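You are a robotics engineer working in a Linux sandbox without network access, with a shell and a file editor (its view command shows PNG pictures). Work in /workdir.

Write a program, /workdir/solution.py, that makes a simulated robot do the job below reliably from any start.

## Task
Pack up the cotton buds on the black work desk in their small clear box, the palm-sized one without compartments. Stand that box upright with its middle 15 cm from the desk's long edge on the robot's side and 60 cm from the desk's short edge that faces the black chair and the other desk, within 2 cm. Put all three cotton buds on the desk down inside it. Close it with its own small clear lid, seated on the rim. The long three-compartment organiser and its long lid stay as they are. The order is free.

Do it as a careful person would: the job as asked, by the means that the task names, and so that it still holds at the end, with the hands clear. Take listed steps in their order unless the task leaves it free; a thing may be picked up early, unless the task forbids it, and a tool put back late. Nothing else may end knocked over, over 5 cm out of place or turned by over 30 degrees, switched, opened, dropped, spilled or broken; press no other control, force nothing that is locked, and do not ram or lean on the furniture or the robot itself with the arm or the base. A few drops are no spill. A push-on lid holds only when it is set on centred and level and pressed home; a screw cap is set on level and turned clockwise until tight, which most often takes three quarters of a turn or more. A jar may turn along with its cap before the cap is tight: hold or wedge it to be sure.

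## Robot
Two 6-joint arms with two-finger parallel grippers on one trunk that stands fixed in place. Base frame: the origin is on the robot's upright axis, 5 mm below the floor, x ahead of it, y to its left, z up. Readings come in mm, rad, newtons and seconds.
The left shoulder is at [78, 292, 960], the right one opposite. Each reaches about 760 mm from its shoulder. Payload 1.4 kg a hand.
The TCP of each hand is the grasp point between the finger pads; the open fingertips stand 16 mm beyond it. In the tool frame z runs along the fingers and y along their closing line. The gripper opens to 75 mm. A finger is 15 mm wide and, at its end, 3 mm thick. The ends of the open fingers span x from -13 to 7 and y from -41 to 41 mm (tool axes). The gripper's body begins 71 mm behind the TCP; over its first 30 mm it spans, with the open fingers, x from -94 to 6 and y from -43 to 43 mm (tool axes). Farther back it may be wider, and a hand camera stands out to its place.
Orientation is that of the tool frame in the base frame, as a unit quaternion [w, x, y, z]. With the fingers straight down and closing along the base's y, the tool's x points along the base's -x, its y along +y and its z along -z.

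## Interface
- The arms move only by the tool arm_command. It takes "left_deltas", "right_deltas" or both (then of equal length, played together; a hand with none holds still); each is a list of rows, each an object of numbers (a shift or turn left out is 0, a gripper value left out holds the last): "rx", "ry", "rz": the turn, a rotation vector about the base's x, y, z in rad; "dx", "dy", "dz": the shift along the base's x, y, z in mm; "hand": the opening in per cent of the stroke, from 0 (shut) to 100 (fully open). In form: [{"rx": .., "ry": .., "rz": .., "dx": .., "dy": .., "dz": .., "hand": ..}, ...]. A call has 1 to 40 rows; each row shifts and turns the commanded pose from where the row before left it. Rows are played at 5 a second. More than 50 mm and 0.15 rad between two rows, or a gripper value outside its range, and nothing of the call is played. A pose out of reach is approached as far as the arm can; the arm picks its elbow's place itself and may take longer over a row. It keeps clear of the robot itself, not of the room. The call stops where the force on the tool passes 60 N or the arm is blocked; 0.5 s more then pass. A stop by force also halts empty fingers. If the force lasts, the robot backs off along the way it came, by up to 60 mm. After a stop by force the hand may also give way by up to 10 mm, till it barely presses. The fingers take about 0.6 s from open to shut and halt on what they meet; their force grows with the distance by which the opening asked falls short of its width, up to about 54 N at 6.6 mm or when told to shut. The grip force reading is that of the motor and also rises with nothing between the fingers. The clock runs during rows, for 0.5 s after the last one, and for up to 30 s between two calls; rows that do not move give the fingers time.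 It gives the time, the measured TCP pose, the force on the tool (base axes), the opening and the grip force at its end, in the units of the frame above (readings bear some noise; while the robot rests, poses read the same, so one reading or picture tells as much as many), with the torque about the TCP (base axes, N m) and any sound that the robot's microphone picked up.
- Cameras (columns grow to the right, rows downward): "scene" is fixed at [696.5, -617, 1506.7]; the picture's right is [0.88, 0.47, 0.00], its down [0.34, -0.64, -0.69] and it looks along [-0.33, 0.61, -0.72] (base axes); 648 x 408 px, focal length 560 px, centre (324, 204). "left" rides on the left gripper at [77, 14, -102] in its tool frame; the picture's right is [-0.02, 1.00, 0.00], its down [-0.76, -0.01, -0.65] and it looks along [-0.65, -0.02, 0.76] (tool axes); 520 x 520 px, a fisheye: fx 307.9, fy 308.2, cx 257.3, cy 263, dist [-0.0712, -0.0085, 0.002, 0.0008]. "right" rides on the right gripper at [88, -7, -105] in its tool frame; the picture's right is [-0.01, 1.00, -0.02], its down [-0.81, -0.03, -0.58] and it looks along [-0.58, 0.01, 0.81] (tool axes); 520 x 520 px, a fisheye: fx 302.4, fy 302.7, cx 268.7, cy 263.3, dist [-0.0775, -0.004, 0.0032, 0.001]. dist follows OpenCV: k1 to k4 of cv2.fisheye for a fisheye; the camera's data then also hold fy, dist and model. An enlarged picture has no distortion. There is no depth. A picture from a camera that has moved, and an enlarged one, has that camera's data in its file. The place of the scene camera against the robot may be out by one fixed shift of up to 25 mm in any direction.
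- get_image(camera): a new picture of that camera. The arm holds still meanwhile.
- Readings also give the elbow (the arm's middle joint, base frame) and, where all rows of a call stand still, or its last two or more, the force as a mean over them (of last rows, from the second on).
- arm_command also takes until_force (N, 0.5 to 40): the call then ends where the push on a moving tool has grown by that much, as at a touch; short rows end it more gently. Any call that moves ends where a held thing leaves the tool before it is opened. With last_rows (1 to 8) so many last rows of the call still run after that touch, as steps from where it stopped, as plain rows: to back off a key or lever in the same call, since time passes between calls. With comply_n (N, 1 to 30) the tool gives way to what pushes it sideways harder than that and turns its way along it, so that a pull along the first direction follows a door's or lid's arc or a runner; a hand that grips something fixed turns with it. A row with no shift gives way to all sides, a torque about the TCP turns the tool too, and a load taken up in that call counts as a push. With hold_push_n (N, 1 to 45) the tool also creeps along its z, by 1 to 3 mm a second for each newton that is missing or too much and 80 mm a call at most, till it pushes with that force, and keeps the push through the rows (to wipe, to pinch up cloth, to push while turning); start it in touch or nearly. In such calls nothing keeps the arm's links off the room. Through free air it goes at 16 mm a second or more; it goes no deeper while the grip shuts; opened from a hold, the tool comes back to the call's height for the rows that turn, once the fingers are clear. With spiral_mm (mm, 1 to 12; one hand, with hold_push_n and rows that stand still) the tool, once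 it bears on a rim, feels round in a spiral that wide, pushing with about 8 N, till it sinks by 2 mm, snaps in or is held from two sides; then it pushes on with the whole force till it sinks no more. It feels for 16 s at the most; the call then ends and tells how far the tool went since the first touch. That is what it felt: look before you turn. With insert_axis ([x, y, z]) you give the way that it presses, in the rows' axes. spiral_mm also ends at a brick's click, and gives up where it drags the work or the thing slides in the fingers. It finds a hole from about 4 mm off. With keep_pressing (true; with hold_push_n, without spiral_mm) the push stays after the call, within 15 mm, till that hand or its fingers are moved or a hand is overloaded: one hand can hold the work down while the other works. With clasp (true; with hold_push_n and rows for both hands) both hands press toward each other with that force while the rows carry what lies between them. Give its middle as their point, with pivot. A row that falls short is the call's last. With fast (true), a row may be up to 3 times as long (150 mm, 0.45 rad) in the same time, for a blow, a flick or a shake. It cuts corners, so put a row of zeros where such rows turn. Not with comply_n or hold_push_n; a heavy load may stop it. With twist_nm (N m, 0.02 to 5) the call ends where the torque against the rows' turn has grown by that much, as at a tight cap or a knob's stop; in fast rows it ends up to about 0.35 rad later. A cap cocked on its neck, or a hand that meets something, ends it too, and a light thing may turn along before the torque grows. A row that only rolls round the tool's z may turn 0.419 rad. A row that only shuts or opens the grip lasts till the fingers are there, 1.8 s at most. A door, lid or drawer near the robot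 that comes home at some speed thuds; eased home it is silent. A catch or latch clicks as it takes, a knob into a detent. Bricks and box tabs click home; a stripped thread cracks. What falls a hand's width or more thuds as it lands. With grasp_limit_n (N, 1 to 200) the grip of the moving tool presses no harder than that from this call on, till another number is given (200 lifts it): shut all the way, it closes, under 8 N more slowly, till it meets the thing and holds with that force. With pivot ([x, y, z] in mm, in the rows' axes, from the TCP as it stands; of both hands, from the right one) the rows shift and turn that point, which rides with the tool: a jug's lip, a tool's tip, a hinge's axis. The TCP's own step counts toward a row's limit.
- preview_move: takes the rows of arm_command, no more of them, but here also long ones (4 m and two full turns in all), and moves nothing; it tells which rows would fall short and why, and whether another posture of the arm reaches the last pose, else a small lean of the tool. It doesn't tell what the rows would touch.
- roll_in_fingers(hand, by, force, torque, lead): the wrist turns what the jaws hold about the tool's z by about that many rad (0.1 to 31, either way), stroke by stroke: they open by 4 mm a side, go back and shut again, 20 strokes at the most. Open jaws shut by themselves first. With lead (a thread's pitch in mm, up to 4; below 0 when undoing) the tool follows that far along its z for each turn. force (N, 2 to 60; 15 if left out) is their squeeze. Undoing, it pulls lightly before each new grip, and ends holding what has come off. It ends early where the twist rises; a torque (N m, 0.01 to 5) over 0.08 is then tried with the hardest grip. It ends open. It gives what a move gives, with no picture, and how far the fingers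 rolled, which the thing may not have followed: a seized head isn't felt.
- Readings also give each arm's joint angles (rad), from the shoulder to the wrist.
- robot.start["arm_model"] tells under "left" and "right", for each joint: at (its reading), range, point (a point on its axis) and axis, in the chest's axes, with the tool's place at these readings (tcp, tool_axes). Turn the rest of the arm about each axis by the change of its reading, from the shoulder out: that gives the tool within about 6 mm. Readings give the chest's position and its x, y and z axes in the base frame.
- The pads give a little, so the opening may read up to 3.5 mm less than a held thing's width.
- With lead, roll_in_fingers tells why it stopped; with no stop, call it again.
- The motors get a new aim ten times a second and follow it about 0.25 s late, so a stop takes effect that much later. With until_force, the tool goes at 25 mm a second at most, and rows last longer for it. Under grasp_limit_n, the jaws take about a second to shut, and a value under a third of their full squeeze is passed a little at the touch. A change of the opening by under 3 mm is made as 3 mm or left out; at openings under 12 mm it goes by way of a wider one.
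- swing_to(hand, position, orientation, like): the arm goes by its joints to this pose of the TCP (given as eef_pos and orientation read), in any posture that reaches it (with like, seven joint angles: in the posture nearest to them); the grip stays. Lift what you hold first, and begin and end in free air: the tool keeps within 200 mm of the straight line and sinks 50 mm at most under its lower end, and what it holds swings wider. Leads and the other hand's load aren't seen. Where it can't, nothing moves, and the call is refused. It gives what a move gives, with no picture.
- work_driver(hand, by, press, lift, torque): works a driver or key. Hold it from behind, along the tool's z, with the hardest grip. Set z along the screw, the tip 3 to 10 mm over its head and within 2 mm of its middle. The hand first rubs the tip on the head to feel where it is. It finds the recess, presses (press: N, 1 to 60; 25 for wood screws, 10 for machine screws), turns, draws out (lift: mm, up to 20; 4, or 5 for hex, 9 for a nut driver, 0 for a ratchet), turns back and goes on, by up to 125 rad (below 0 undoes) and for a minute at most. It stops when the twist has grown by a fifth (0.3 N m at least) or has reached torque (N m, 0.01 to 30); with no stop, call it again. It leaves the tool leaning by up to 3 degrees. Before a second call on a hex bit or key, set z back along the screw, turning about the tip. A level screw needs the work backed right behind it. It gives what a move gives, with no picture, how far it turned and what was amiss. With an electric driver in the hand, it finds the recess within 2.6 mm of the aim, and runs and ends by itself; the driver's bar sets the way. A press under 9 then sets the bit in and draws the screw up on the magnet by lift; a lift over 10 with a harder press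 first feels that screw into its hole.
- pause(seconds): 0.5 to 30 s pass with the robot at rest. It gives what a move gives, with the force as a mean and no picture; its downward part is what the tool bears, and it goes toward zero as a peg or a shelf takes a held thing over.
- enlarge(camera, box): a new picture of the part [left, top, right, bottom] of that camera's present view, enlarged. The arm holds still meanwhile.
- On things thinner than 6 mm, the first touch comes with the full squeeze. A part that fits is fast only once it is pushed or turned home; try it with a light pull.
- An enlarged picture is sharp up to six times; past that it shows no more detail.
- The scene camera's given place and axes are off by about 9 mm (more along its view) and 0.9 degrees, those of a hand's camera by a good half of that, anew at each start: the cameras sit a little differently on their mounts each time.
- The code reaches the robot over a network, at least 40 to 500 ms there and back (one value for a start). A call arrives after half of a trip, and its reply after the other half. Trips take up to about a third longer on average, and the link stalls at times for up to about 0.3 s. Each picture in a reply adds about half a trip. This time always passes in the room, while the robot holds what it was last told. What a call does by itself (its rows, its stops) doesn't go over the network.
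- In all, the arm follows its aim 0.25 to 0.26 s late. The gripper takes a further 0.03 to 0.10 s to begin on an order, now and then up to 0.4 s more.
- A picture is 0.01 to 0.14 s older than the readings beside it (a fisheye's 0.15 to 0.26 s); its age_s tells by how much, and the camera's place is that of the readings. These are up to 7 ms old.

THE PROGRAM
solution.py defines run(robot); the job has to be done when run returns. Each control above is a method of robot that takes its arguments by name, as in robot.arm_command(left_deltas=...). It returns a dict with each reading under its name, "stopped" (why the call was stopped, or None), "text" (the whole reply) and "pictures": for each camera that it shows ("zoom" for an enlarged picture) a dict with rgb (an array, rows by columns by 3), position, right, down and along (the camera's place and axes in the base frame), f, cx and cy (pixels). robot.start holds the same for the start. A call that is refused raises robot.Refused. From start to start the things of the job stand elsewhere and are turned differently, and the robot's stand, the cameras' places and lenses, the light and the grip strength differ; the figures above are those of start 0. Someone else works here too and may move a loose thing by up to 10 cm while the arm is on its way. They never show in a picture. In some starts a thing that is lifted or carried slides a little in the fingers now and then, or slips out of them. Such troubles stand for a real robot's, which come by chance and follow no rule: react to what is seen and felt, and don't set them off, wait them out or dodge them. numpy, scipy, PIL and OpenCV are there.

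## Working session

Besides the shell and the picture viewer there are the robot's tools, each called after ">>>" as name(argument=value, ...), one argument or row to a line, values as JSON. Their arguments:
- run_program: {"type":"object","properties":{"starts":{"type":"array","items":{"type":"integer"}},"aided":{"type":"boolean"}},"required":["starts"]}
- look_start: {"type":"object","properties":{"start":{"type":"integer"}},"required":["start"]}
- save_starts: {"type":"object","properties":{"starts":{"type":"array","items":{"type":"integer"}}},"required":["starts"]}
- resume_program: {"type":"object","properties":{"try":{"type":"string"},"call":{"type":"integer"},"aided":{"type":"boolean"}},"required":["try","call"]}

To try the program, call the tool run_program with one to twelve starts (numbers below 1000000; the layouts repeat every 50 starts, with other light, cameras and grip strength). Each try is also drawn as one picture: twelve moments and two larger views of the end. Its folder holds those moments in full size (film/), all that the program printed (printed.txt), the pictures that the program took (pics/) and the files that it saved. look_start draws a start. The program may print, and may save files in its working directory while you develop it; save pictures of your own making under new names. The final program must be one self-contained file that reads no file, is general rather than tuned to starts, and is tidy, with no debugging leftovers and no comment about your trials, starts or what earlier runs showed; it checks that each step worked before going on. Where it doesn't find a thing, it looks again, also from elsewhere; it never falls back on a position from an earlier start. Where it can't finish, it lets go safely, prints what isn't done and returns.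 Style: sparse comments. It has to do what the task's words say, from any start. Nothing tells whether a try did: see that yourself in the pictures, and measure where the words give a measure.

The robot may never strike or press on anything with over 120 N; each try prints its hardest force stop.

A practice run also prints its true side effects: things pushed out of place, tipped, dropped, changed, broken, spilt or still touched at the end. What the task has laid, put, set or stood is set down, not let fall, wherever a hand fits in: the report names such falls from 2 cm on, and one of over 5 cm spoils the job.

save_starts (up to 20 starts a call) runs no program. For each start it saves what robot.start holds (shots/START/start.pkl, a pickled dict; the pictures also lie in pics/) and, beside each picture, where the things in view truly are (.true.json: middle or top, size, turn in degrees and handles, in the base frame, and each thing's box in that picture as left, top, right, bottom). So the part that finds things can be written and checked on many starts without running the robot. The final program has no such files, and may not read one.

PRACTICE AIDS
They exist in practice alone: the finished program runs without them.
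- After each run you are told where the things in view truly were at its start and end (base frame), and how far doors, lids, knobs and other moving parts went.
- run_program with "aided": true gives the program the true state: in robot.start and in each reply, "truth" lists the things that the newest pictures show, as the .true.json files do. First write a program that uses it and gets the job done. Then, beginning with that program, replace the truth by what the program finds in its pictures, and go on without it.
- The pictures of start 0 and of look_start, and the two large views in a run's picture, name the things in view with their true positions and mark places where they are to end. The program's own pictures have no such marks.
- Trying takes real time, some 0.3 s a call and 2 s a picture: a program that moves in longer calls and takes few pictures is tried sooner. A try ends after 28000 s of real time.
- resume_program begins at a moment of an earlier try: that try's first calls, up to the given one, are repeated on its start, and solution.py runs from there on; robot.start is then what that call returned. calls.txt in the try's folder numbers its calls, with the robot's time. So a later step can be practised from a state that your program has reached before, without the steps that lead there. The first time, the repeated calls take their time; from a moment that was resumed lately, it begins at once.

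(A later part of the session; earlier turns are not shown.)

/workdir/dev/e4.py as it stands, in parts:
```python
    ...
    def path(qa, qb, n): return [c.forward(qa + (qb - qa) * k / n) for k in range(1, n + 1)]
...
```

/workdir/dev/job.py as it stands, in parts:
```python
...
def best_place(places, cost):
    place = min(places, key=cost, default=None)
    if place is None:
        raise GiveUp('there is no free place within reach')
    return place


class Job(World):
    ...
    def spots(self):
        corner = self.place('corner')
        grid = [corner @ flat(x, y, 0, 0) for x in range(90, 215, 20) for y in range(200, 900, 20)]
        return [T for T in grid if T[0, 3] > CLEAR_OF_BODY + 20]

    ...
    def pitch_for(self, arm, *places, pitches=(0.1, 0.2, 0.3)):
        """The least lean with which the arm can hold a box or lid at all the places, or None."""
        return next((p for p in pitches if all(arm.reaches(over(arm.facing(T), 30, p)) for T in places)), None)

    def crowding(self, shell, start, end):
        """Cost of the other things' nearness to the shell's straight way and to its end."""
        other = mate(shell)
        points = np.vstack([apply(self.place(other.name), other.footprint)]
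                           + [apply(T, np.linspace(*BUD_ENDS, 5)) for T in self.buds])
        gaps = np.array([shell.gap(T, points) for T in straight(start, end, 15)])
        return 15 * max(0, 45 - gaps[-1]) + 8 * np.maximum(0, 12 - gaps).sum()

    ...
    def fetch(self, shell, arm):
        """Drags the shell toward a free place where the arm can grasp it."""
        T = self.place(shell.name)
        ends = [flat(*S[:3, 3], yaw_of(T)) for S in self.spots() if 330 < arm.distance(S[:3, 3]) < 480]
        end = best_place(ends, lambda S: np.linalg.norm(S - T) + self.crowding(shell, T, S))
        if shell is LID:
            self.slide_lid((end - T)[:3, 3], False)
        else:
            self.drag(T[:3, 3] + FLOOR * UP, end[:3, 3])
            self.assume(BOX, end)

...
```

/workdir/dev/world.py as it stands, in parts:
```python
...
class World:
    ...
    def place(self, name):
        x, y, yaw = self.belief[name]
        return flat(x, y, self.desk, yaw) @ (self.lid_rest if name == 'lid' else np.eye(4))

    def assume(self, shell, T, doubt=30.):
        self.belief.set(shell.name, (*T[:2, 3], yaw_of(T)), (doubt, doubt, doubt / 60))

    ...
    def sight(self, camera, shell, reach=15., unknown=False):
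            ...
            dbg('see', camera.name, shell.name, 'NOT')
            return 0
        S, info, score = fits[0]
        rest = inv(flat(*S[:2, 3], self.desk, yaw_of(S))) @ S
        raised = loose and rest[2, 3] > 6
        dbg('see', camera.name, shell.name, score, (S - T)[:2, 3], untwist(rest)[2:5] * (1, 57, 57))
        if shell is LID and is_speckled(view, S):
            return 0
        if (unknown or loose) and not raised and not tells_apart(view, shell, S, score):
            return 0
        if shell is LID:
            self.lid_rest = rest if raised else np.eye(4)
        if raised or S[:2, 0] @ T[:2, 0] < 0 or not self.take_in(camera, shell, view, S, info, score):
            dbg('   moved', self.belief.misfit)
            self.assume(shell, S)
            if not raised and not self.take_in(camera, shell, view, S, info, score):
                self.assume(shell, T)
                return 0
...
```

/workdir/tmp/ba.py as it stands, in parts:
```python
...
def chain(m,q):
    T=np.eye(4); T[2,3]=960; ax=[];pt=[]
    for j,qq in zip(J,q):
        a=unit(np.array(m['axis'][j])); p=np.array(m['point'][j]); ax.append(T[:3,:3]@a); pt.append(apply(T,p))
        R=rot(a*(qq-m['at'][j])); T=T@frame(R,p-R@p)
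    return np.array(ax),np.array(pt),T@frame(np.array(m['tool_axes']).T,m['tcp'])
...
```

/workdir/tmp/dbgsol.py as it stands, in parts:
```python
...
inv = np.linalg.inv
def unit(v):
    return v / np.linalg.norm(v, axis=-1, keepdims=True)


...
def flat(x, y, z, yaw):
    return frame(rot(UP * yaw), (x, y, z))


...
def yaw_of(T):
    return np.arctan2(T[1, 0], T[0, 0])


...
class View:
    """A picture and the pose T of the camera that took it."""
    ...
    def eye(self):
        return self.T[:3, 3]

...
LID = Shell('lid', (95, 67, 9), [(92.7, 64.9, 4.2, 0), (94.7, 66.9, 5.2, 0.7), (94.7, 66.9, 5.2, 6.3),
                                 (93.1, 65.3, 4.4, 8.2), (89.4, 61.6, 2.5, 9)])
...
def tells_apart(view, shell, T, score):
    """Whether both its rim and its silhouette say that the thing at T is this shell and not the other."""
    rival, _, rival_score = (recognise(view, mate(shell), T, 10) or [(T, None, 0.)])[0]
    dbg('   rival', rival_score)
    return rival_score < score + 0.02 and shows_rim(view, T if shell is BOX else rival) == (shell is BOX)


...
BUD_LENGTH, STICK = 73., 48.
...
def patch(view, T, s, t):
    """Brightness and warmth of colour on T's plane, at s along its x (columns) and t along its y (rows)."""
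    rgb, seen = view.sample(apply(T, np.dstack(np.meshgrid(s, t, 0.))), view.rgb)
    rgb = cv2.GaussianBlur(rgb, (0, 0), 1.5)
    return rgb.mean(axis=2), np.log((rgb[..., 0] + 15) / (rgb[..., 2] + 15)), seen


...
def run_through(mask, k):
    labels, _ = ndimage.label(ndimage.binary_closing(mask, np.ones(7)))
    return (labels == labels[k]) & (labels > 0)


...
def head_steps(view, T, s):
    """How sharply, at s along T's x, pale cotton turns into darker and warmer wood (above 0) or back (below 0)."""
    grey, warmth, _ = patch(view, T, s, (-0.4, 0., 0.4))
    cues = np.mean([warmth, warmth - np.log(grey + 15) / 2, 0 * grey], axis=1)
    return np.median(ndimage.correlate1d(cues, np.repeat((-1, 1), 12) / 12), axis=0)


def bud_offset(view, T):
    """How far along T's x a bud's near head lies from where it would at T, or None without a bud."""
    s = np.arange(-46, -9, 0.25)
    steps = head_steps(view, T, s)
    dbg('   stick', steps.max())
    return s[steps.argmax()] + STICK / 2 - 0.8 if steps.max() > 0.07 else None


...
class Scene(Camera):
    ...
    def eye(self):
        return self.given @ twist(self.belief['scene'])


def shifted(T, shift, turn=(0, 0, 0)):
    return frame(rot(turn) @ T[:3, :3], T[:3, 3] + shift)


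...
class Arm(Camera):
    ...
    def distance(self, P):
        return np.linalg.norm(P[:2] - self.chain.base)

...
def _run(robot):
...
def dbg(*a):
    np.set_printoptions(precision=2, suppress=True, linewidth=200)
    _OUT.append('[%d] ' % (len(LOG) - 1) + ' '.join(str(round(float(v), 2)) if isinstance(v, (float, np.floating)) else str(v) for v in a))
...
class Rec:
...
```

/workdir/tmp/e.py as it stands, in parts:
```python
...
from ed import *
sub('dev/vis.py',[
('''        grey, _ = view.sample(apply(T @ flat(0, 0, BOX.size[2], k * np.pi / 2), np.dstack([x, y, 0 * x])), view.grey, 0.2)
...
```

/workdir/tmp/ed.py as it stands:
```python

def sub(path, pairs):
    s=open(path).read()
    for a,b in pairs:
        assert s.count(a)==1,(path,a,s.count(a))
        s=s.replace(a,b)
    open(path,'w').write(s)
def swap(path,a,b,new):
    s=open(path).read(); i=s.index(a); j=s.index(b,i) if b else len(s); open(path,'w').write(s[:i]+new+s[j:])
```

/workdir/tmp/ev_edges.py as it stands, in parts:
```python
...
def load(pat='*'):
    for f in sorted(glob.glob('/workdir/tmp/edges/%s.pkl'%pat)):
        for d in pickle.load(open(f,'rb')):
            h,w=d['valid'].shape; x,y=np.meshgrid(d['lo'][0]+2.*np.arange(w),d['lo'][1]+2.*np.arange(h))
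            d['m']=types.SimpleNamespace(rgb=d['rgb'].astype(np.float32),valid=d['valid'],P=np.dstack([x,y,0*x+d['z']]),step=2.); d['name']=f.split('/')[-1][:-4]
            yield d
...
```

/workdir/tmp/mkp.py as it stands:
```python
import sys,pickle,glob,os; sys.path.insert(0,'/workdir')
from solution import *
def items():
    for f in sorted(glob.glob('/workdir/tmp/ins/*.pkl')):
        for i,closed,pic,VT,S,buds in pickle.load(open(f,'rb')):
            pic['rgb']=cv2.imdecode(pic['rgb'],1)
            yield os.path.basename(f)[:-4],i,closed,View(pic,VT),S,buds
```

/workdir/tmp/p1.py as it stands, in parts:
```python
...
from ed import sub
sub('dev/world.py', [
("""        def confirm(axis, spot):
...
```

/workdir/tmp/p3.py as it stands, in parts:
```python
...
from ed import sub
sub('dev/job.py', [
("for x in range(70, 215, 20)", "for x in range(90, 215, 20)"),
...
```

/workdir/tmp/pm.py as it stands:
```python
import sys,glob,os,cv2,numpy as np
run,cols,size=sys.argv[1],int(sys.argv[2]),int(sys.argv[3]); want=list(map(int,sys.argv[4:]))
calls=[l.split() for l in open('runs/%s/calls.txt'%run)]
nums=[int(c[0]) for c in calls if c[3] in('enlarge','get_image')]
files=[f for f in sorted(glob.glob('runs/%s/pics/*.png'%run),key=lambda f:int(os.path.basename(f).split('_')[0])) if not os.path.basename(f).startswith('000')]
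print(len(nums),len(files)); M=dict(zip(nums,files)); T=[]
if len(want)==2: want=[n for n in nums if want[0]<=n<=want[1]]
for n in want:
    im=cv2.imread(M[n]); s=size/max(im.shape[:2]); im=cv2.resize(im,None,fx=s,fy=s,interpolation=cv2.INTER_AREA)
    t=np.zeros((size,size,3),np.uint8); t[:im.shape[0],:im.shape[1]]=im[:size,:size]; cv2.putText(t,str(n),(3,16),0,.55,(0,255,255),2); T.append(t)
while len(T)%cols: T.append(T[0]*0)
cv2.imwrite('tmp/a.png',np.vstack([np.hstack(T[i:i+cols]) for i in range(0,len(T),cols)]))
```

>>> run_program(
  starts=[1027,1028],
  aided=true,
)

```text
start 1027: the program ran to its end; ended at 787 s after 268 calls; force stops 0; side effects: none; picture: runs/138_start1027/film.png
truly, at the start (base frame, mm): cotton bud box middle [520.0, -187.0, 769.0], turned 11.0 degrees; work desk top [729.0, 129.0, 760.0], turned -84.0 degrees; cotton bud middle [464.0, 349.0, 762.0], turned 126.0 degrees; cotton bud middle [386.0, 57.0, 762.0], turned 88.0 degrees; cotton bud middle [676.0, 253.0, 762.0], turned 48.0 degrees; cotton bud box lid middle [582.0, -16.0, 764.0], turned -17.0 degrees
truly, at the end (base frame, mm): cotton bud box middle [525.0, 94.0, 769.0], turned 0.0 degrees; work desk top [729.0, 129.0, 760.0], turned -84.0 degrees; cotton bud middle [520.0, 75.0, 766.0], turned 180.0 degrees; cotton bud middle [521.0, 99.0, 766.0], turned 0.0 degrees; cotton bud middle [521.0, 88.0, 766.0], turned 1.0 degrees; cotton bud box lid middle [525.0, 94.0, 779.0], turned 0.0 degrees; sixty second key middle [641.0, 577.0, 849.0], slid to -0.0 (shut 0.0, open 2.0); thirty second key middle [632.0, 660.0, 849.0], slid to -0.0 (shut 0.0, open 2.0); practice tile middle [663.0, 465.0, 764.0], turned -9.0 degrees
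truly, parts that move: sixty second key slides from 0 (shut) to 2 (open) mm: -0 at the start, -0 to -0 on the way, -0 at the end; thirty second key slides from 0 (shut) to 2 (open) mm: -0 at the start, -0 to -0 on the way, -0 at the end
VERDICT goal [ 4. -3.] buds 3 lid [ 0.  0. 10.] 0 setbacks 0 sets 1 presses 1

start 1028: the program ran to its end; ended at 839 s after 332 calls; force stops 0; side effects: none; picture: runs/138_start1028/film.png
truly, at the start (base frame, mm): cotton bud box middle [524.0, -59.0, 769.0], turned 2.0 degrees; work desk top [719.0, 25.0, 759.0], turned -92.0 degrees; cotton bud middle [463.0, 207.0, 761.0], turned 115.0 degrees; cotton bud middle [420.0, 58.0, 761.0], turned -23.0 degrees; cotton bud middle [644.0, 276.0, 761.0], turned -120.0 degrees; cotton bud box lid middle [689.0, -66.0, 764.0], turned -83.0 degrees
truly, at the end (base frame, mm): cotton bud box middle [513.0, 21.0, 769.0], turned -9.0 degrees; work desk top [719.0, 25.0, 759.0], turned -92.0 degrees; cotton bud middle [511.0, 33.0, 765.0], turned 173.0 degrees; cotton bud middle [507.0, 9.0, 765.0], turned -9.0 degrees; cotton bud middle [509.0, 19.0, 765.0], turned 171.0 degrees; cotton bud box lid middle [514.0, 21.0, 779.0], turned 171.0 degrees; sixty second key middle [698.0, 480.0, 849.0], slid to -0.0 (shut 0.0, open 2.0); practice tile middle [650.0, 360.0, 764.0], turned 20.0 degrees
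truly, parts that move: sixty second key slides from 0 (shut) to 2 (open) mm: -0 at the start, -0 to -0 on the way, -0 at the end; thirty second key slides from 0 (shut) to 2 (open) mm: -0 at the start, -0 to -0 on the way, -0 at the end
VERDICT goal [ 4. -1.] buds 3 lid [ 1.  0. 10.] 0 setbacks 1 sets 1 presses 1
```

```bash
cd /workdir && cp solution.py tmp/dbgsol.py; export OMP_NUM_THREADS=1; (python3 tmp/pseudo.py 137_start1028 runs/138_start1028/log.pkl 999 > tmp/o2.txt 2>&1 &) ; python3 tmp/pseudo.py 137_start1027 runs/138_start1027/log.pkl 999 > tmp/o1.txt 2>&1; sleep 20; sed -n '/PIC 195/,$p' tmp/o1.txt | grep -E 'see .* lid|DRAG|SETB|BRING|TAKE' | sed 's/  */ /g' | cut -c1-120 | head -90; grep -E 'BRING' tmp/o1.txt
```

```text
[90] BRING right left [ 522.32 -191.34] [472.32  31.06]
```

```bash
cd /workdir && grep -E 'PICK|DRAG|SETB|BRING|TAKE|stick|PACKED|budcand' tmp/o2.txt | sed 's/  */ /g' | cut -c1-70 | head -120 | tr '\n' ';'; python3 tmp/pm.py 137_start1028 10 130 120 330
```

```text
[46] PACKED 0 0 [];[49] budcand 0.91 [460.5 211.5];[50] budcand 0.9 [642. 283.5];[51] budcand 0.88 [421.5 60. ];[54] DRAG right 0.2 1.4 [581.84 -94.14] [ 504.24 -119.15] 0;[64] PACKED 0 0 [];[66] BRING right left [ 515.3 -119.76] [447.13 -37.05];[71] TAKE box right 0.1 59.5 [ 0.27 -0.05 14.53] [0 0 8];[81] PACKED 0 0 [];[92] PICK left 0.15 [0. 0. 0.];[100] SETBACK the hand did not get to its place;[107] PACKED 0 1 [array([-5.03, -6.02, 13.91, 1.41])];[113] stick 0.01;[113] SETBACK the bud is not in the fingers;167 167
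```

View /workdir/tmp/a.png

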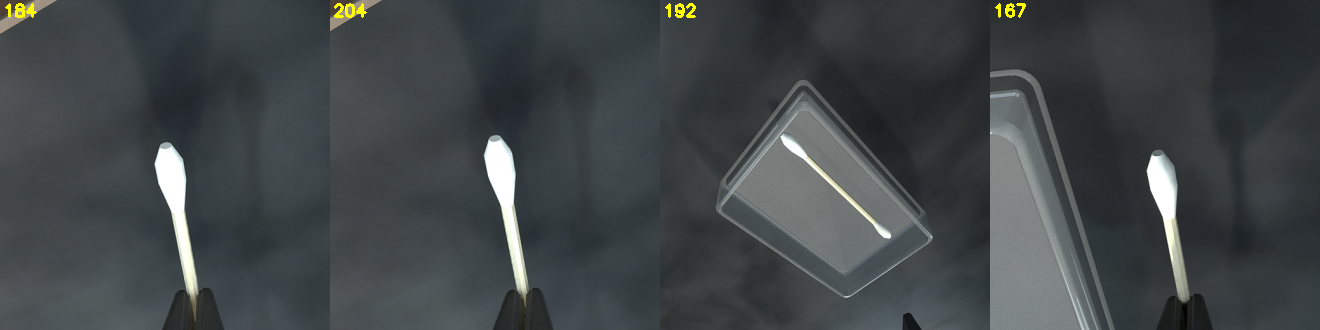

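```bash
cd /workdir; python3 - <<'EOF'
import glob,re,numpy as np
rows=[]
for f in sorted(glob.glob('runs/*/dbg.txt')):
    if int(f[5:8])<55: continue
    t=open(f).read()
    s=[float(x) for x in re.findall(r'stick ([\d.-]+)',t)]
    w=[min(float(a),-float(b)) for a,b in re.findall(r'wood ([\d.-]+) ([\d.-]+)',t)]
    if len(s)>3: rows.append((round(np.percentile(s,35),2),round(np.median(w),2) if w else 0,f[5:-8]))
rows.sort(); print(len(rows),rows[:14])
EOF
grep -E 'stick|wood|width|PACKED|PICK' runs/138_start1028/dbg.txt | sed 's/  */ /g' | cut -c1-40 | tr '\n' ';'; echo; cat tmp/hb1.py tmp/hb2.py | head -60; ls tmp/hb | wc -l; ls tmp/ins | wc -l; cat tmp/mkin.py tmp/in4.py | head -70
```

```text
138 [(np.float64(0.1), np.float64(0.12), '069_start221'), (np.float64(0.11), np.float64(0.11), '138_start1028'), (np.float64(0.12), np.float64(0.13), '133_start827'), (np.float64(0.13), np.float64(0.13), '074_start378'), (np.float64(0.13), np.float64(0.15), '124_start587'), (np.float64(0.14), np.float64(0.14), '122_start664'), (np.float64(0.15), np.float64(0.02), '124_start591'), (np.float64(0.15), np.float64(0.13), '125_start591'), (np.float64(0.15), np.float64(0.14), '072_start327'), (np.float64(0.15), np.float64(0.14), '122_start616'), (np.float64(0.15), np.float64(0.14), '124_start595'), (np.float64(0.15), np.float64(0.15), '123_start616'), (np.float64(0.15), np.float64(0.15), '124_start590'), (np.float64(0.15), np.float64(0.15), '125_start696')]
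[44] PACKED 0 0 [];[68] PACKED 0 0 [];[79] PICK left 0.15 [ 0. 0. -0.];[85] width 1.4;[86] stick 0.09;[89] stick 0.14;[96] wood 0.16 -0.15 1.0;[96] PACKED 1 1 [array([-0.95, 9.75, 6. ;[98] PICK left 0.15 [0. 0. 0.];[104] width 1.4;[105] stick 0.04;[113] wood 0.12 -0.15 1.01;[113] PACKED 1 1 [array([-1.27, 10.09, 6;[118] PICK left 0.15 [ 0. 0. -0.];[124] width 1.4;[125] stick 0.07;[128] stick 0.12;[140] wood 0.05 -0.14 1.01;[140] wood 0.1 -0.09 0.92;[140] PACKED 1 2 [array([-1.2 , 9.75, 6.;[147] stick 0.15;[150] stick 0.14;[157] wood 0.02 -0.11 1.29;[160] wood 0.11 -0.14 1.0;[160] wood 0.11 -0.11 1.01;[160] PACKED 2 2 [array([-1.85, 9.75, 6.;[163] PICK left 0.35 [-8.59 0. -0. ];[171] width 1.4;[172] stick 0.15;[175] stick 0.14;[183] wood 0.09 -0.15 1.0;[183] wood 0.12 -0.15 1.0;[183] wood 0.1 -0.1 1.01;[183] PACKED 3 3 [array([-1.3 , 16.95, 6;[189] wood 0.12 -0.12 1.01;[189] wood 0.14 -0.15 1.0;[189] wood 0.12 -0.13 1.01;[189] PACKED 3 3 [array([ 0.12, 1.35, 6.;[212] wood 0.1 -0.09 1.01;[212] wood 0.07 -0.11 1.01;[212] wood 0.09 -0.09 1.01;[212] PACKED 3 3 [array([-1.97, 16.6 , 6;[224] wood 0.1 -0.08 1.01;[227] wood 0.14 -0.11 1.01;[227] wood 0.15 -0.13 1.01;[227] wood 0.16 -0.13 1.01;[227] PACKED 3 3 [array([-0.36, 1.35, 6.;[238] wood 0.13 -0.13 1.01;[238] wood 0.1 -0.11 1.01;[238] wood 0.12 -0.12 1.0;[238] PACKED 3 3 [array([-1.49, 16.62, 6;[251] wood 0.11 -0.12 1.0;[251] wood 0.09 -0.11 1.01;[251] wood 0.11 -0.1 1.0;[251] PACKED 3 3 [array([-1.5 , 16.65, 6;[263] wood 0.13 -0.13 1.0;[266] wood 0.12 -0.11 1.01;[266] wood 0.14 -0.13 1.0;[266] wood 0.14 -0.12 1.0;[266] PACKED 3 3 [array([-0.23, 1.35, 6.;
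import pickle,numpy as np,cv2
R=pickle.load(open('/workdir/tmp/hb.pkl','rb')); R=[(r[0],r[1],round(r[2]+37.2,1) if r[2] and r[2]<-26 else r[2])+r[3:] for r in R]
H=[r for r in R if r[3]]; print(len(H),np.percentile([r[2] for r in H if r[2] is not None],(0,1,5,50,95,99,100)),sum(r[2] is None for r in H),sum(r[2]==0 for r in H))
sel=sorted(H,key=lambda r:-abs((r[2] or 30)+2))[:24]+[r for r in R if not r[3]][::2][:12]
ims=[]
for r in sel:
    im=cv2.resize(r[4][:,:,::-1].copy(),None,fx=1.3,fy=1.3); cv2.putText(im,'%s %d %s %s'%(r[0][:3]+r[0][9:],r[1],r[2],r[6]),(2,10),0,.4,(0,255,255),1); ims.append(cv2.copyMakeBorder(im,1,1,1,1,0))
while len(ims)%4: ims.append(ims[0]*0)
cv2.imwrite('/workdir/tmp/a.png',np.vstack([np.hstack(ims[i:i+4]) for i in range(0,len(ims),4)]))
import pickle,numpy as np,cv2,glob
from scipy import ndimage
R=pickle.load(open('/workdir/tmp/hb.pkl','rb'))
for f in glob.glob('/workdir/tmp/hb/*.pkl'):
    R+=[(r[0],r[1],r[2],np.linalg.norm(r[3])<8,r[4],r[5],9) for r in pickle.load(open(f,'rb'))]
s,t=np.arange(-62,0,.25),np.arange(-9,9.1,.25)
def over_ground(strip): return np.maximum(strip - np.maximum(np.median(strip[:8], axis=0), np.median(strip[-8:], axis=0)), 0)
out=[]
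for r in R:
    rgb=cv2.GaussianBlur(np.float32(r[4]),(0,0),1.5); grey=rgb.mean(axis=2); warmth=np.log((rgb[...,0]+15)/(rgb[...,2]+15))
    wood=np.median(over_ground(warmth)[:,abs(s+15)<5],axis=1)*(abs(t)<5)
    t0=t[wood>0.6*wood.max()].mean() if wood.max()>0 else 0
    t0=t[np.argmax(ndimage.uniform_filter1d(wood,7))]
    rise=ndimage.correlate1d((warmth-.5*np.log(grey+15))[abs(t-t0)<.6].mean(axis=0),np.repeat((-1,1),12)/12)
    riw=ndimage.correlate1d((warmth)[abs(t-t0)<.6].mean(axis=0),np.repeat((-1,1),12)/12)
    rise=np.minimum(rise,riw)
    k=np.argmax(rise*(abs(s+27)<16))
    out.append((wood.max(),t0,rise[k],s[k]+24))
out=np.array(out); np.set_printoptions(precision=2,suppress=True,linewidth=200)
held=np.array([r[3] for r in R])
print(np.percentile(out[held],(0,.5,2,50,98,99.5,100),axis=0).T); print(out[~held].T)
k=np.nonzero(held)[0]
sel=list(k[np.argsort(out[k,0])[:6]])+list(k[np.argsort(out[k,2])[:6]])+list(k[np.argsort(-abs(out[k,3]+1))[:8]])+[j for j in k if R[j][2] and -26<R[j][2]<-12][:4]
ims=[]
for j in sel:
    r=R[j]; im=cv2.resize(r[4][:,:,::-1].copy(),None,fx=1.3,fy=1.3); cv2.putText(im,'%s %d %s'%(r[0][:3]+r[0][9:],r[1],out[j]),(2,10),0,.4,(0,255,255),1); ims.append(cv2.copyMakeBorder(im,1,1,1,1,0))
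while len(ims)%4: ims.append(ims[0]*0)
cv2.imwrite('/workdir/tmp/a.png',np.vstack([np.hstack(ims[i:i+4]) for i in range(0,len(ims),4)]))
9
109
import sys,pickle,re,glob,os; sys.path.insert(0,'/workdir')
from solution import *
part=int(sys.argv[1]); os.makedirs('tmp/ins',exist_ok=True)
for n,d in enumerate(sorted(glob.glob('runs/0[3-6]*'))):
    if n%2!=part or not os.path.exists(d+'/views.pkl'): continue
    out_name='tmp/ins/'+os.path.basename(d)+'.pkl'
    if os.path.exists(out_name): continue
    txt=open(d+'/dbg.txt').read()
    idx=sorted({int(i) for i in re.findall(r'\[(\d+)\] +(?:PACKED|wood)',txt)})
    if not idx: continue
    lie=[int(i) for i in re.findall(r'\[(\d+)\] (?:GOAL)',txt)]
    L=pickle.load(open(d+'/log.pkl','rb')); V=pickle.load(open(d+'/views.pkl','rb')); out=[]
    for i in idx+lie:
        if i not in V: continue
        tr=L[i][2].get('truth',[]); B=[t for t in tr if t['name']=='cotton bud box']
        if not B: continue
        B=B[0]; T=flat(*B['centre'][:2],B['foot_top_z'][0],np.radians(B['yaw']))
        view=View(L[i][2]['pictures']['zoom'],V[i])
        c=view.rays(np.array(view.grey.shape[::-1])/2); P=view.eye+c*(T[2,3]+10-view.eye[2])/c[2]
        G=flat(*P[:2],T[2,3]+(15 if i in lie else 0),yaw_of(T))
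        fit=recognise(view,LID if i in lie else BOX,G,15)
        if fit is None: print('nofit',d,i); continue
        S=fit[0]@flat(0,0,-15 if i in lie else 0,0)
        buds=[(apply(inv(T),t['centre']),t['yaw']-B['yaw']) for t in tr if t['name']=='cotton bud' and BOX.gap(T,[t['centre']])==0]
        pic=dict(view.pic); pic['rgb']=cv2.imencode('.png',np.asarray(pic['rgb'],np.uint8))[1]
        out.append((i,i in lie,pic,view.T,S,buds))
    pickle.dump(out,open(out_name,'wb')); del L
import sys; sys.path.insert(0,'/workdir/tmp')
from mkp import *
rows=[]; n=0; last=None
for name,i,closed,view,S,buds in items():
    if closed: continue
    key=(name,str(np.round([b[0] for b in buds])))
    if name[:3]=='067' and key==last and i%5: continue
    last=key
    T=S@flat(0,0,6,0); n+=1
    found=buds_around(view,T)
    if len(found)!=len(buds): print(name,i,len(found),len(buds))
    for ends,whole in found:
        F=spanning(ends); size=np.linalg.norm(ends[1]-ends[0])/73*whole
        L=inv(T)@F; b=min(buds,key=lambda b:np.linalg.norm(b[0][:2]-L[:2,3]))
        rows.append((b[0][2]>9,size,*abs(apply(L,BUD_ENDS*size))[:,:2].max(axis=0),*(L[:2,3]-b[0][:2])))
A=np.array(rows); np.set_printoptions(precision=2,suppress=True,linewidth=200)
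print(n,len(A)); print(np.percentile(A[A[:,0]==0,1:],(0,1,50,99,100),axis=0).T); print(A[A[:,0]==1][::3])
```

```bash
cd /workdir && python3 tmp/pm.py 137_start1028 4 330 184 204 192 167 && tail -30 tmp/o1.txt | cut -c1-150
```

```text
167 167
[249] cand right box 0.39 [637.5  -19.67] 111.0
[249] cand right box 0.38 [ 635.   -207.17] 171.0
[251] PIC 324
[252] cand left box 0.46 [620.   118.86] 51.0
[252] cand left box 0.44 [587.5   51.36] 141.0
[252] cand left box 0.44 [575.    58.86] 54.0
[252] cand left box 0.43 [625.    33.86] 51.0
[253] PIC 326
[254] cand left box 0.39 [687.5  188.13] 12.0
[254] cand left box 0.37 [632.5  193.13] 6.0
[254] cand left box 0.33 [512.5  268.13] 9.0
[254] cand left box 0.33 [700.   210.63] 99.0
[254] Traceback (most recent call last):
  File "/workdir/tmp/dbgsol.py", line 1700, in _run
    job.persist(*steps[0][:2])
    ~~~~~~~~~~~^^^^^^^^^^^^^^^
  File "/workdir/tmp/dbgsol.py", line 1210, in persist
    if step():
       ~~~~^^
  File "/workdir/tmp/dbgsol.py", line 1486, in fill_box
    leaning = self.count_packed(self.worker)
  File "/workdir/tmp/dbgsol.py", line 1107, in count_packed
    arm = self.locate(BOX, arm)
  File "/workdir/tmp/dbgsol.py", line 1008, in locate
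    self.find(shell)
    ~~~~~~~~~^^^^^^^
  File "/workdir/tmp/dbgsol.py", line 1002, in find
    raise GiveUp(f'the {shell.name} was not found')
dbgsol.GiveUp: the box was not found
```

View /workdir/tmp/a.png

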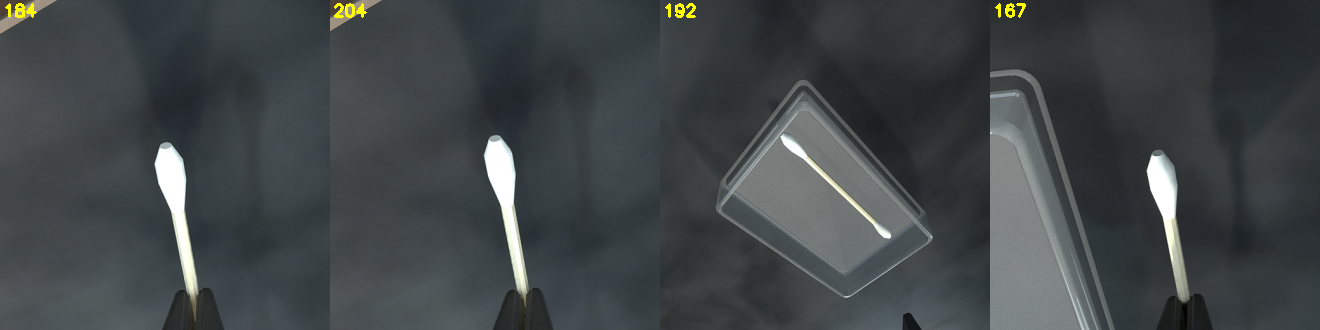

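```bash
cd /workdir && cat > tmp/track.py <<'EOF'
import sys,glob,os,json,numpy as np,cv2
run,a,b,z=sys.argv[1],int(sys.argv[2]),int(sys.argv[3]),float(sys.argv[4])
calls=[l.split() for l in open('runs/%s/calls.txt'%run)]
nums=[int(c[0]) for c in calls if c[3] in('enlarge','get_image')]
files=[f for f in sorted(glob.glob('runs/%s/pics/*.png'%run),key=lambda f:int(os.path.basename(f).split('_')[0])) if not os.path.basename(f).startswith('000')]
for n,f in zip(nums,files):
    if a<=n<=b:
        p=json.load(open(f[:-3]+'json')); h,w=cv2.imread(f).shape[:2]
        d=np.array(p['right'])*(w/2-p['cx'])/p['f']+np.array(p['down'])*(h*.6-p['cy'])/p['f']+np.array(p['along']); e=np.array(p['position'])
        print(n,(e+d*(z-e[2])/d[2])[:2].round().astype(int),end='; ')
EOF
python3 tmp/track.py 137_start1027 160 555 765; echo; grep -E 'BRING|DRAG|TRUE bud box|TAKE' runs/138_start1027/dbg.txt | sed 's/  */ /g; s/\.0\b//g' | cut -c1-80
```

```text
168 [453   7]; 171 [551 -38]; 174 [454   9]; 175 [463   3]; 177 [452   9]; 180 [454  12]; 193 [ 460 -154]; 195 [551 -38]; 197 [ 457 -153]; 198 [ 475 -151]; 210 [526 -55]; 212 [ 458 -155]; 213 [ 475 -152]; 225 [467 -97]; 227 [ 458 -154]; 228 [ 469 -172]; 230 [485 -90]; 232 [ 463 -110]; 243 [ 447 -107]; 245 [ 465 -167]; 246 [ 473 -165]; 248 [474 -81]; 250 [ 450 -103]; 262 [ 444 -105]; 264 [ 462 -168]; 265 [ 473 -167]; 267 [473 -83]; 269 [ 450 -104]; 282 [ 447 -106]; 284 [ 454 -168]; 285 [ 470 -166]; 287 [475 -82]; 289 [ 449 -106]; 302 [ 445 -106]; 304 [ 454 -168]; 305 [ 471 -166]; 307 [475 -83]; 309 [ 448 -105]; 321 [ 445 -107]; 323 [ 452 -169]; 324 [ 470 -166]; 326 [472 -84]; 328 [ 446 -107]; 341 [ 446 -106]; 343 [ 453 -171]; 344 [ 470 -167]; 346 [475 -82]; 348 [ 447 -106]; 360 [ 445 -107]; 362 [ 452 -170]; 363 [ 471 -166]; 365 [475 -81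]; 367 [ 447 -103]; 380 [ 446 -104]; 382 [ 452 -171]; 383 [ 470 -167]; 385 [ 476 -157]; 393 [ 453 -169]; 395 [ 462 -166]; 396 [ 474 -164]; 398 [ 477 -154]; 406 [ 452 -168]; 408 [ 463 -166]; 409 [ 472 -163]; 411 [ 478 -152]; 419 [ 453 -166]; 421 [ 453 -167]; 422 [ 469 -157]; 424 [ 477 -145]; 426 [ 454 -161]; 438 [ 445 -102]; 440 [ 462 -164]; 441 [ 471 -157]; 443 [474 -81]; 445 [ 451 -101]; 456 [ 444 -103]; 458 [ 454 -162]; 459 [ 471 -157]; 461 [ 476 -147]; 471 [ 454 -160]; 473 [ 453 -162]; 474 [ 469 -150]; 476 [ 477 -139]; 484 [ 455 -155]; 486 [ 453 -157]; 487 [ 471 -143]; 489 [473 -69]; 491 [461 -88]; 503 [ 446 -102]; 505 [ 455 -149]; 506 [ 473 -157]; 508 [ 476 -145]; 516 [ 455 -156]; 518 [ 457 -156]; 519 [ 474 -146]; 521 [ 478 -136]; 529 [ 457 -152]; 531 [ 457 -151]; 532 [ 475 -139]; 534 [ 479 -129]; 542 [ 458 -144]; 544 [ 458 -147]; 545 [ 476 -132]; 547 [ 480 -123]; 
[42] TRUE bud box [458, -247, 769] 11 0 [759, 779]
[67] TRUE bud box [458, -245, 769] 11 0 [759, 779]
[69] BRING right left [ 461.33 -250.87] [472.82 26.78]
[75] TAKE box right 0.3 59.8 [-2.02 0.29 19.17] [0.7 1.4 4.5]
[80] TRUE bud box [468, 35, 770] 6 1 [759, 781]
[80] TRUE bud box lid [582, -16, 764] -17 0 [759, 768]
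[86] TRUE bud box [468, 35, 769] 6 0 [759, 779]
[114] TRUE bud box [469, 34, 769] 6 0 [759, 779]
[135] TRUE bud box [471, 33, 769] 6 0 [759, 779]
[142] TRUE bud box [471, 33, 769] 6 0 [759, 779]
[144] BRING right right [469.57 33.1 ] [ 492.33 -172.32]
[154] TAKE box right 0.3 59.6 [ 0.39 -0.35 18.19] [-6.5 -3.9 1.9]
[159] TRUE bud box [495, -171, 769] 5 0 [759, 779]
[159] TRUE bud box lid [586, -17, 764] -14 0 [759, 768]
[166] TRUE bud box [495, -171, 769] 5 0 [759, 779]
[166] DRAG left 0.5 1.4 [597.69 -12.48] [563.78 -29.63] 0
[174] TRUE bud box [495, -171, 769] 5 0 [759, 779]
[174] TRUE bud box lid [586, -17, 764] -14 0 [759, 768]
[180] TRUE bud box [495, -171, 769] 5 0 [759, 779]
[180] DRAG left 0.4 1.4 [574.52 -39.29] [494.69 -66.53] 0
[189] TRUE bud box [495, -171, 769] 5 0 [759, 779]
[189] TRUE bud box lid [498, -79, 764] -11 0 [759, 768]
[195] TRUE bud box [495, -171, 769] 5 0 [759, 779]
[200] TAKE lid right 0.2 66.6 [ 0.07 1.07 18.17] [-2.4 -0.1 2.8]
[245] DRAG right 0.4 -1.4 [ 531.62 -134.89] [520.74 95.02] 0
[252] TRUE bud box [541, -129, 769] 0 0 [759, 779]
[252] TRUE bud box lid [541, -129, 779] 0 0 [774, 783]
[255] DRAG left 0.1 1.4 [527.18 100.28] [520.74 95.02] 0
[264] TRUE bud box [527, 102, 769] 0 0 [759, 779]
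[264] TRUE bud box lid [528, 102, 779] 0 0 [774, 783]
```

```bash
cd /workdir && cp dev/job.py dev/job137.py && cp dev/world.py dev/world137.py && cp dev/vis.py dev/vis137.py && python3 - <<'EOF'
import sys; sys.path.insert(0,'tmp')
from ed import sub
sub('dev/job.py',[
("""        \"\"\"Drags the shell toward a free place where the arm can grasp it.\"\"\"
        T = self.place(shell.name)
        ends = [flat(*S[:3, 3], yaw_of(T)) for S in self.spots() if 330 < arm.distance(S[:3, 3]) < 480]
        end = best_place(ends, lambda S: np.linalg.norm(S - T) + self.crowding(shell, T, S))
""","""        \"\"\"Drags the shell toward a free place where the arm can grasp it. A lid on the desk may end farther out.\"\"\"
        def stretch(S):
            return max(0, arm.distance(S[:3, 3]) - 480)

        def is_handy(S):
            if not stretch(S):
                return arm.distance(S[:3, 3]) > 330
            farther = shifted(S, 25 * unit(np.r_[S[:2, 3] - arm.chain.base, 0]))
            return shell is LID and not self.lid_raised and stretch(S) < 50 and self.pitch_for(arm, farther)
        T = self.place(shell.name)
        ends = (flat(*S[:3, 3], yaw_of(T)) for S in self.spots() if np.linalg.norm((S - T)[:2, 3]) > 15)
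        end = best_place(filter(is_handy, ends),
                         lambda S: np.linalg.norm(S - T) + 2 * stretch(S) + self.crowding(shell, T, S))
""")])
sub('dev/world.py',[
("""        if (unknown or loose) and not raised and not tells_apart(view, shell, S, score):
""","""        doubtful = unknown or loose or np.linalg.norm((S - T)[:2, 3]) > 55
        if doubtful and not raised and not tells_apart(view, shell, S, score):
""")])
sub('dev/vis.py',[
("""    return s[steps.argmax()] + STICK / 2 - 0.8 if steps.max() > 0.07 else None
""","""    return s[steps.argmax()] + STICK / 2 - 0.8 if steps.max() > 0.07 else white_bud_offset(view, T)


def white_bud_offset(view, T):
    \"\"\"The same for an overexposed bud, whose wood looks like its cotton: by where the white stroke ends.\"\"\"
    s = np.arange(-58, -9, 0.25)
    grey, _, _ = patch(view, T, s, np.arange(-2, 2.1, 0.25))
    run = run_through(grey.max(axis=0) > 215, np.searchsorted(s, -20))
    dbg('   white', run.sum())
    return s[run][0] + BUD_LENGTH / 2 if run.sum() > 60 and not run[:8].any() else None
""")])
EOF
./build.sh x.py job.py && cp solution.py tmp/dbgsol.py && cat > tmp/r5.py <<'EOF'
import sys,pickle,glob,os,json; sys.path.insert(0,'/workdir/tmp')
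import dbgsol as S, numpy as np, cv2
from dbgsol import *
log=pickle.load(open('runs/138_start1028/log.pkl','rb'))
rel=[]; o=S.bud_offset
def bo(view,T):
    s=np.arange(-46,-9,.25); st=head_steps(view,T,s); rel.append(inv(view.T)@T)
    print(len(S.LOG)-1,'step %.2f at %.1f'%(st.max(),s[st.argmax()]+23.2),'white',white_bud_offset(view,T))
    return s[st.argmax()]+23.2 if st.max()>.07 else None
S.bud_offset=bo
try: S._run(S.Rec(None,log[:178]))
except S.EndOfLog: pass
run='137_start1028'
calls=[l.split() for l in open('runs/%s/calls.txt'%run)]
nums=[int(c[0]) for c in calls if c[3] in('enlarge','get_image')]
files=[f for f in sorted(glob.glob('runs/%s/pics/*.png'%run),key=lambda f:int(os.path.basename(f).split('_')[0])) if not os.path.basename(f).startswith('000')]
for n in (124,144,164,184,204,224,245,265,285,305,325):
    f=files[nums.index(n)]; p=json.load(open(f[:-3]+'json')); p['rgb']=cv2.imread(f)[...,::-1]; print(n,end=' '); bo(View(p,np.eye(4)),rel[0])
EOF
cat > tmp/r6.py <<'EOF'
import sys,pickle; sys.path.insert(0,'/workdir/tmp')
import dbgsol as S, numpy as np
from dbgsol import *
log=pickle.load(open('runs/138_start1027/log.pkl','rb'))
jobs=[]; o=S.Job.__init__
def init(s,r): o(s,r); jobs.append(s)
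S.Job.__init__=init
def sl(s,way,on): print('lid',s.place('lid')[:2,3].round(),'to',(s.place('lid')[:3,3]+way)[:2].round(),'box',s.place('box')[:2,3].round()); raise S.EndOfLog
S.Job.slide_lid=sl
try: S._run(S.Rec(None,log[:168]))
except S.EndOfLog: pass
j=jobs[0]
for P,yaw in (((485,-88),0),((500,-100),0),((586,-17),1.),((586,-17),2.),((490,-85),2.)):
    j.assume(LID,flat(*P,0,yaw))
    try: j.fetch(LID,j.right)
    except S.EndOfLog: pass
EOF
export OMP_NUM_THREADS=1; (python3 tmp/r6.py > tmp/o1.txt 2>&1 &); python3 tmp/r5.py; sleep 8; cat tmp/o1.txt
```

```text
86 step 0.09 at -2.1 white -1.5
89 step 0.14 at 0.2 white 0.5
105 step 0.04 at 9.7 white -1.0
125 step 0.07 at -3.1 white -2.5
128 step 0.12 at 0.2 white 0.75
147 step 0.15 at 2.4 white None
150 step 0.14 at -0.6 white None
172 step 0.15 at -4.1 white None
175 step 0.14 at -0.3 white None
124 177 step 0.05 at -1.8 white -1.5
144 177 step 0.05 at -1.6 white -1.5
164 177 step 0.09 at -1.6 white -1.25
184 177 step 0.04 at 11.4 white -1.0
204 177 step 0.04 at 12.2 white -2.25
224 177 step 0.03 at -2.1 white -1.5
245 177 step 0.05 at -2.1 white -1.5
265 177 step 0.05 at -2.3 white -1.75
285 177 step 0.06 at -3.1 white -2.5
305 177 step 0.05 at -2.1 white -2.0
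325 177 step 0.06 at -2.3 white -1.75
lid [585. -19.] to [479. -51.] box [ 497. -172.]
lid [485. -88.] to [479. -51.] box [ 497. -172.]
lid [ 500. -100.] to [479. -51.] box [ 497. -172.]
lid [586. -17.] to [477. -32.] box [ 497. -172.]
lid [586. -17.] to [481. -71.] box [ 497. -172.]
lid [490. -85.] to [481. -71.] box [ 497. -172.]
```

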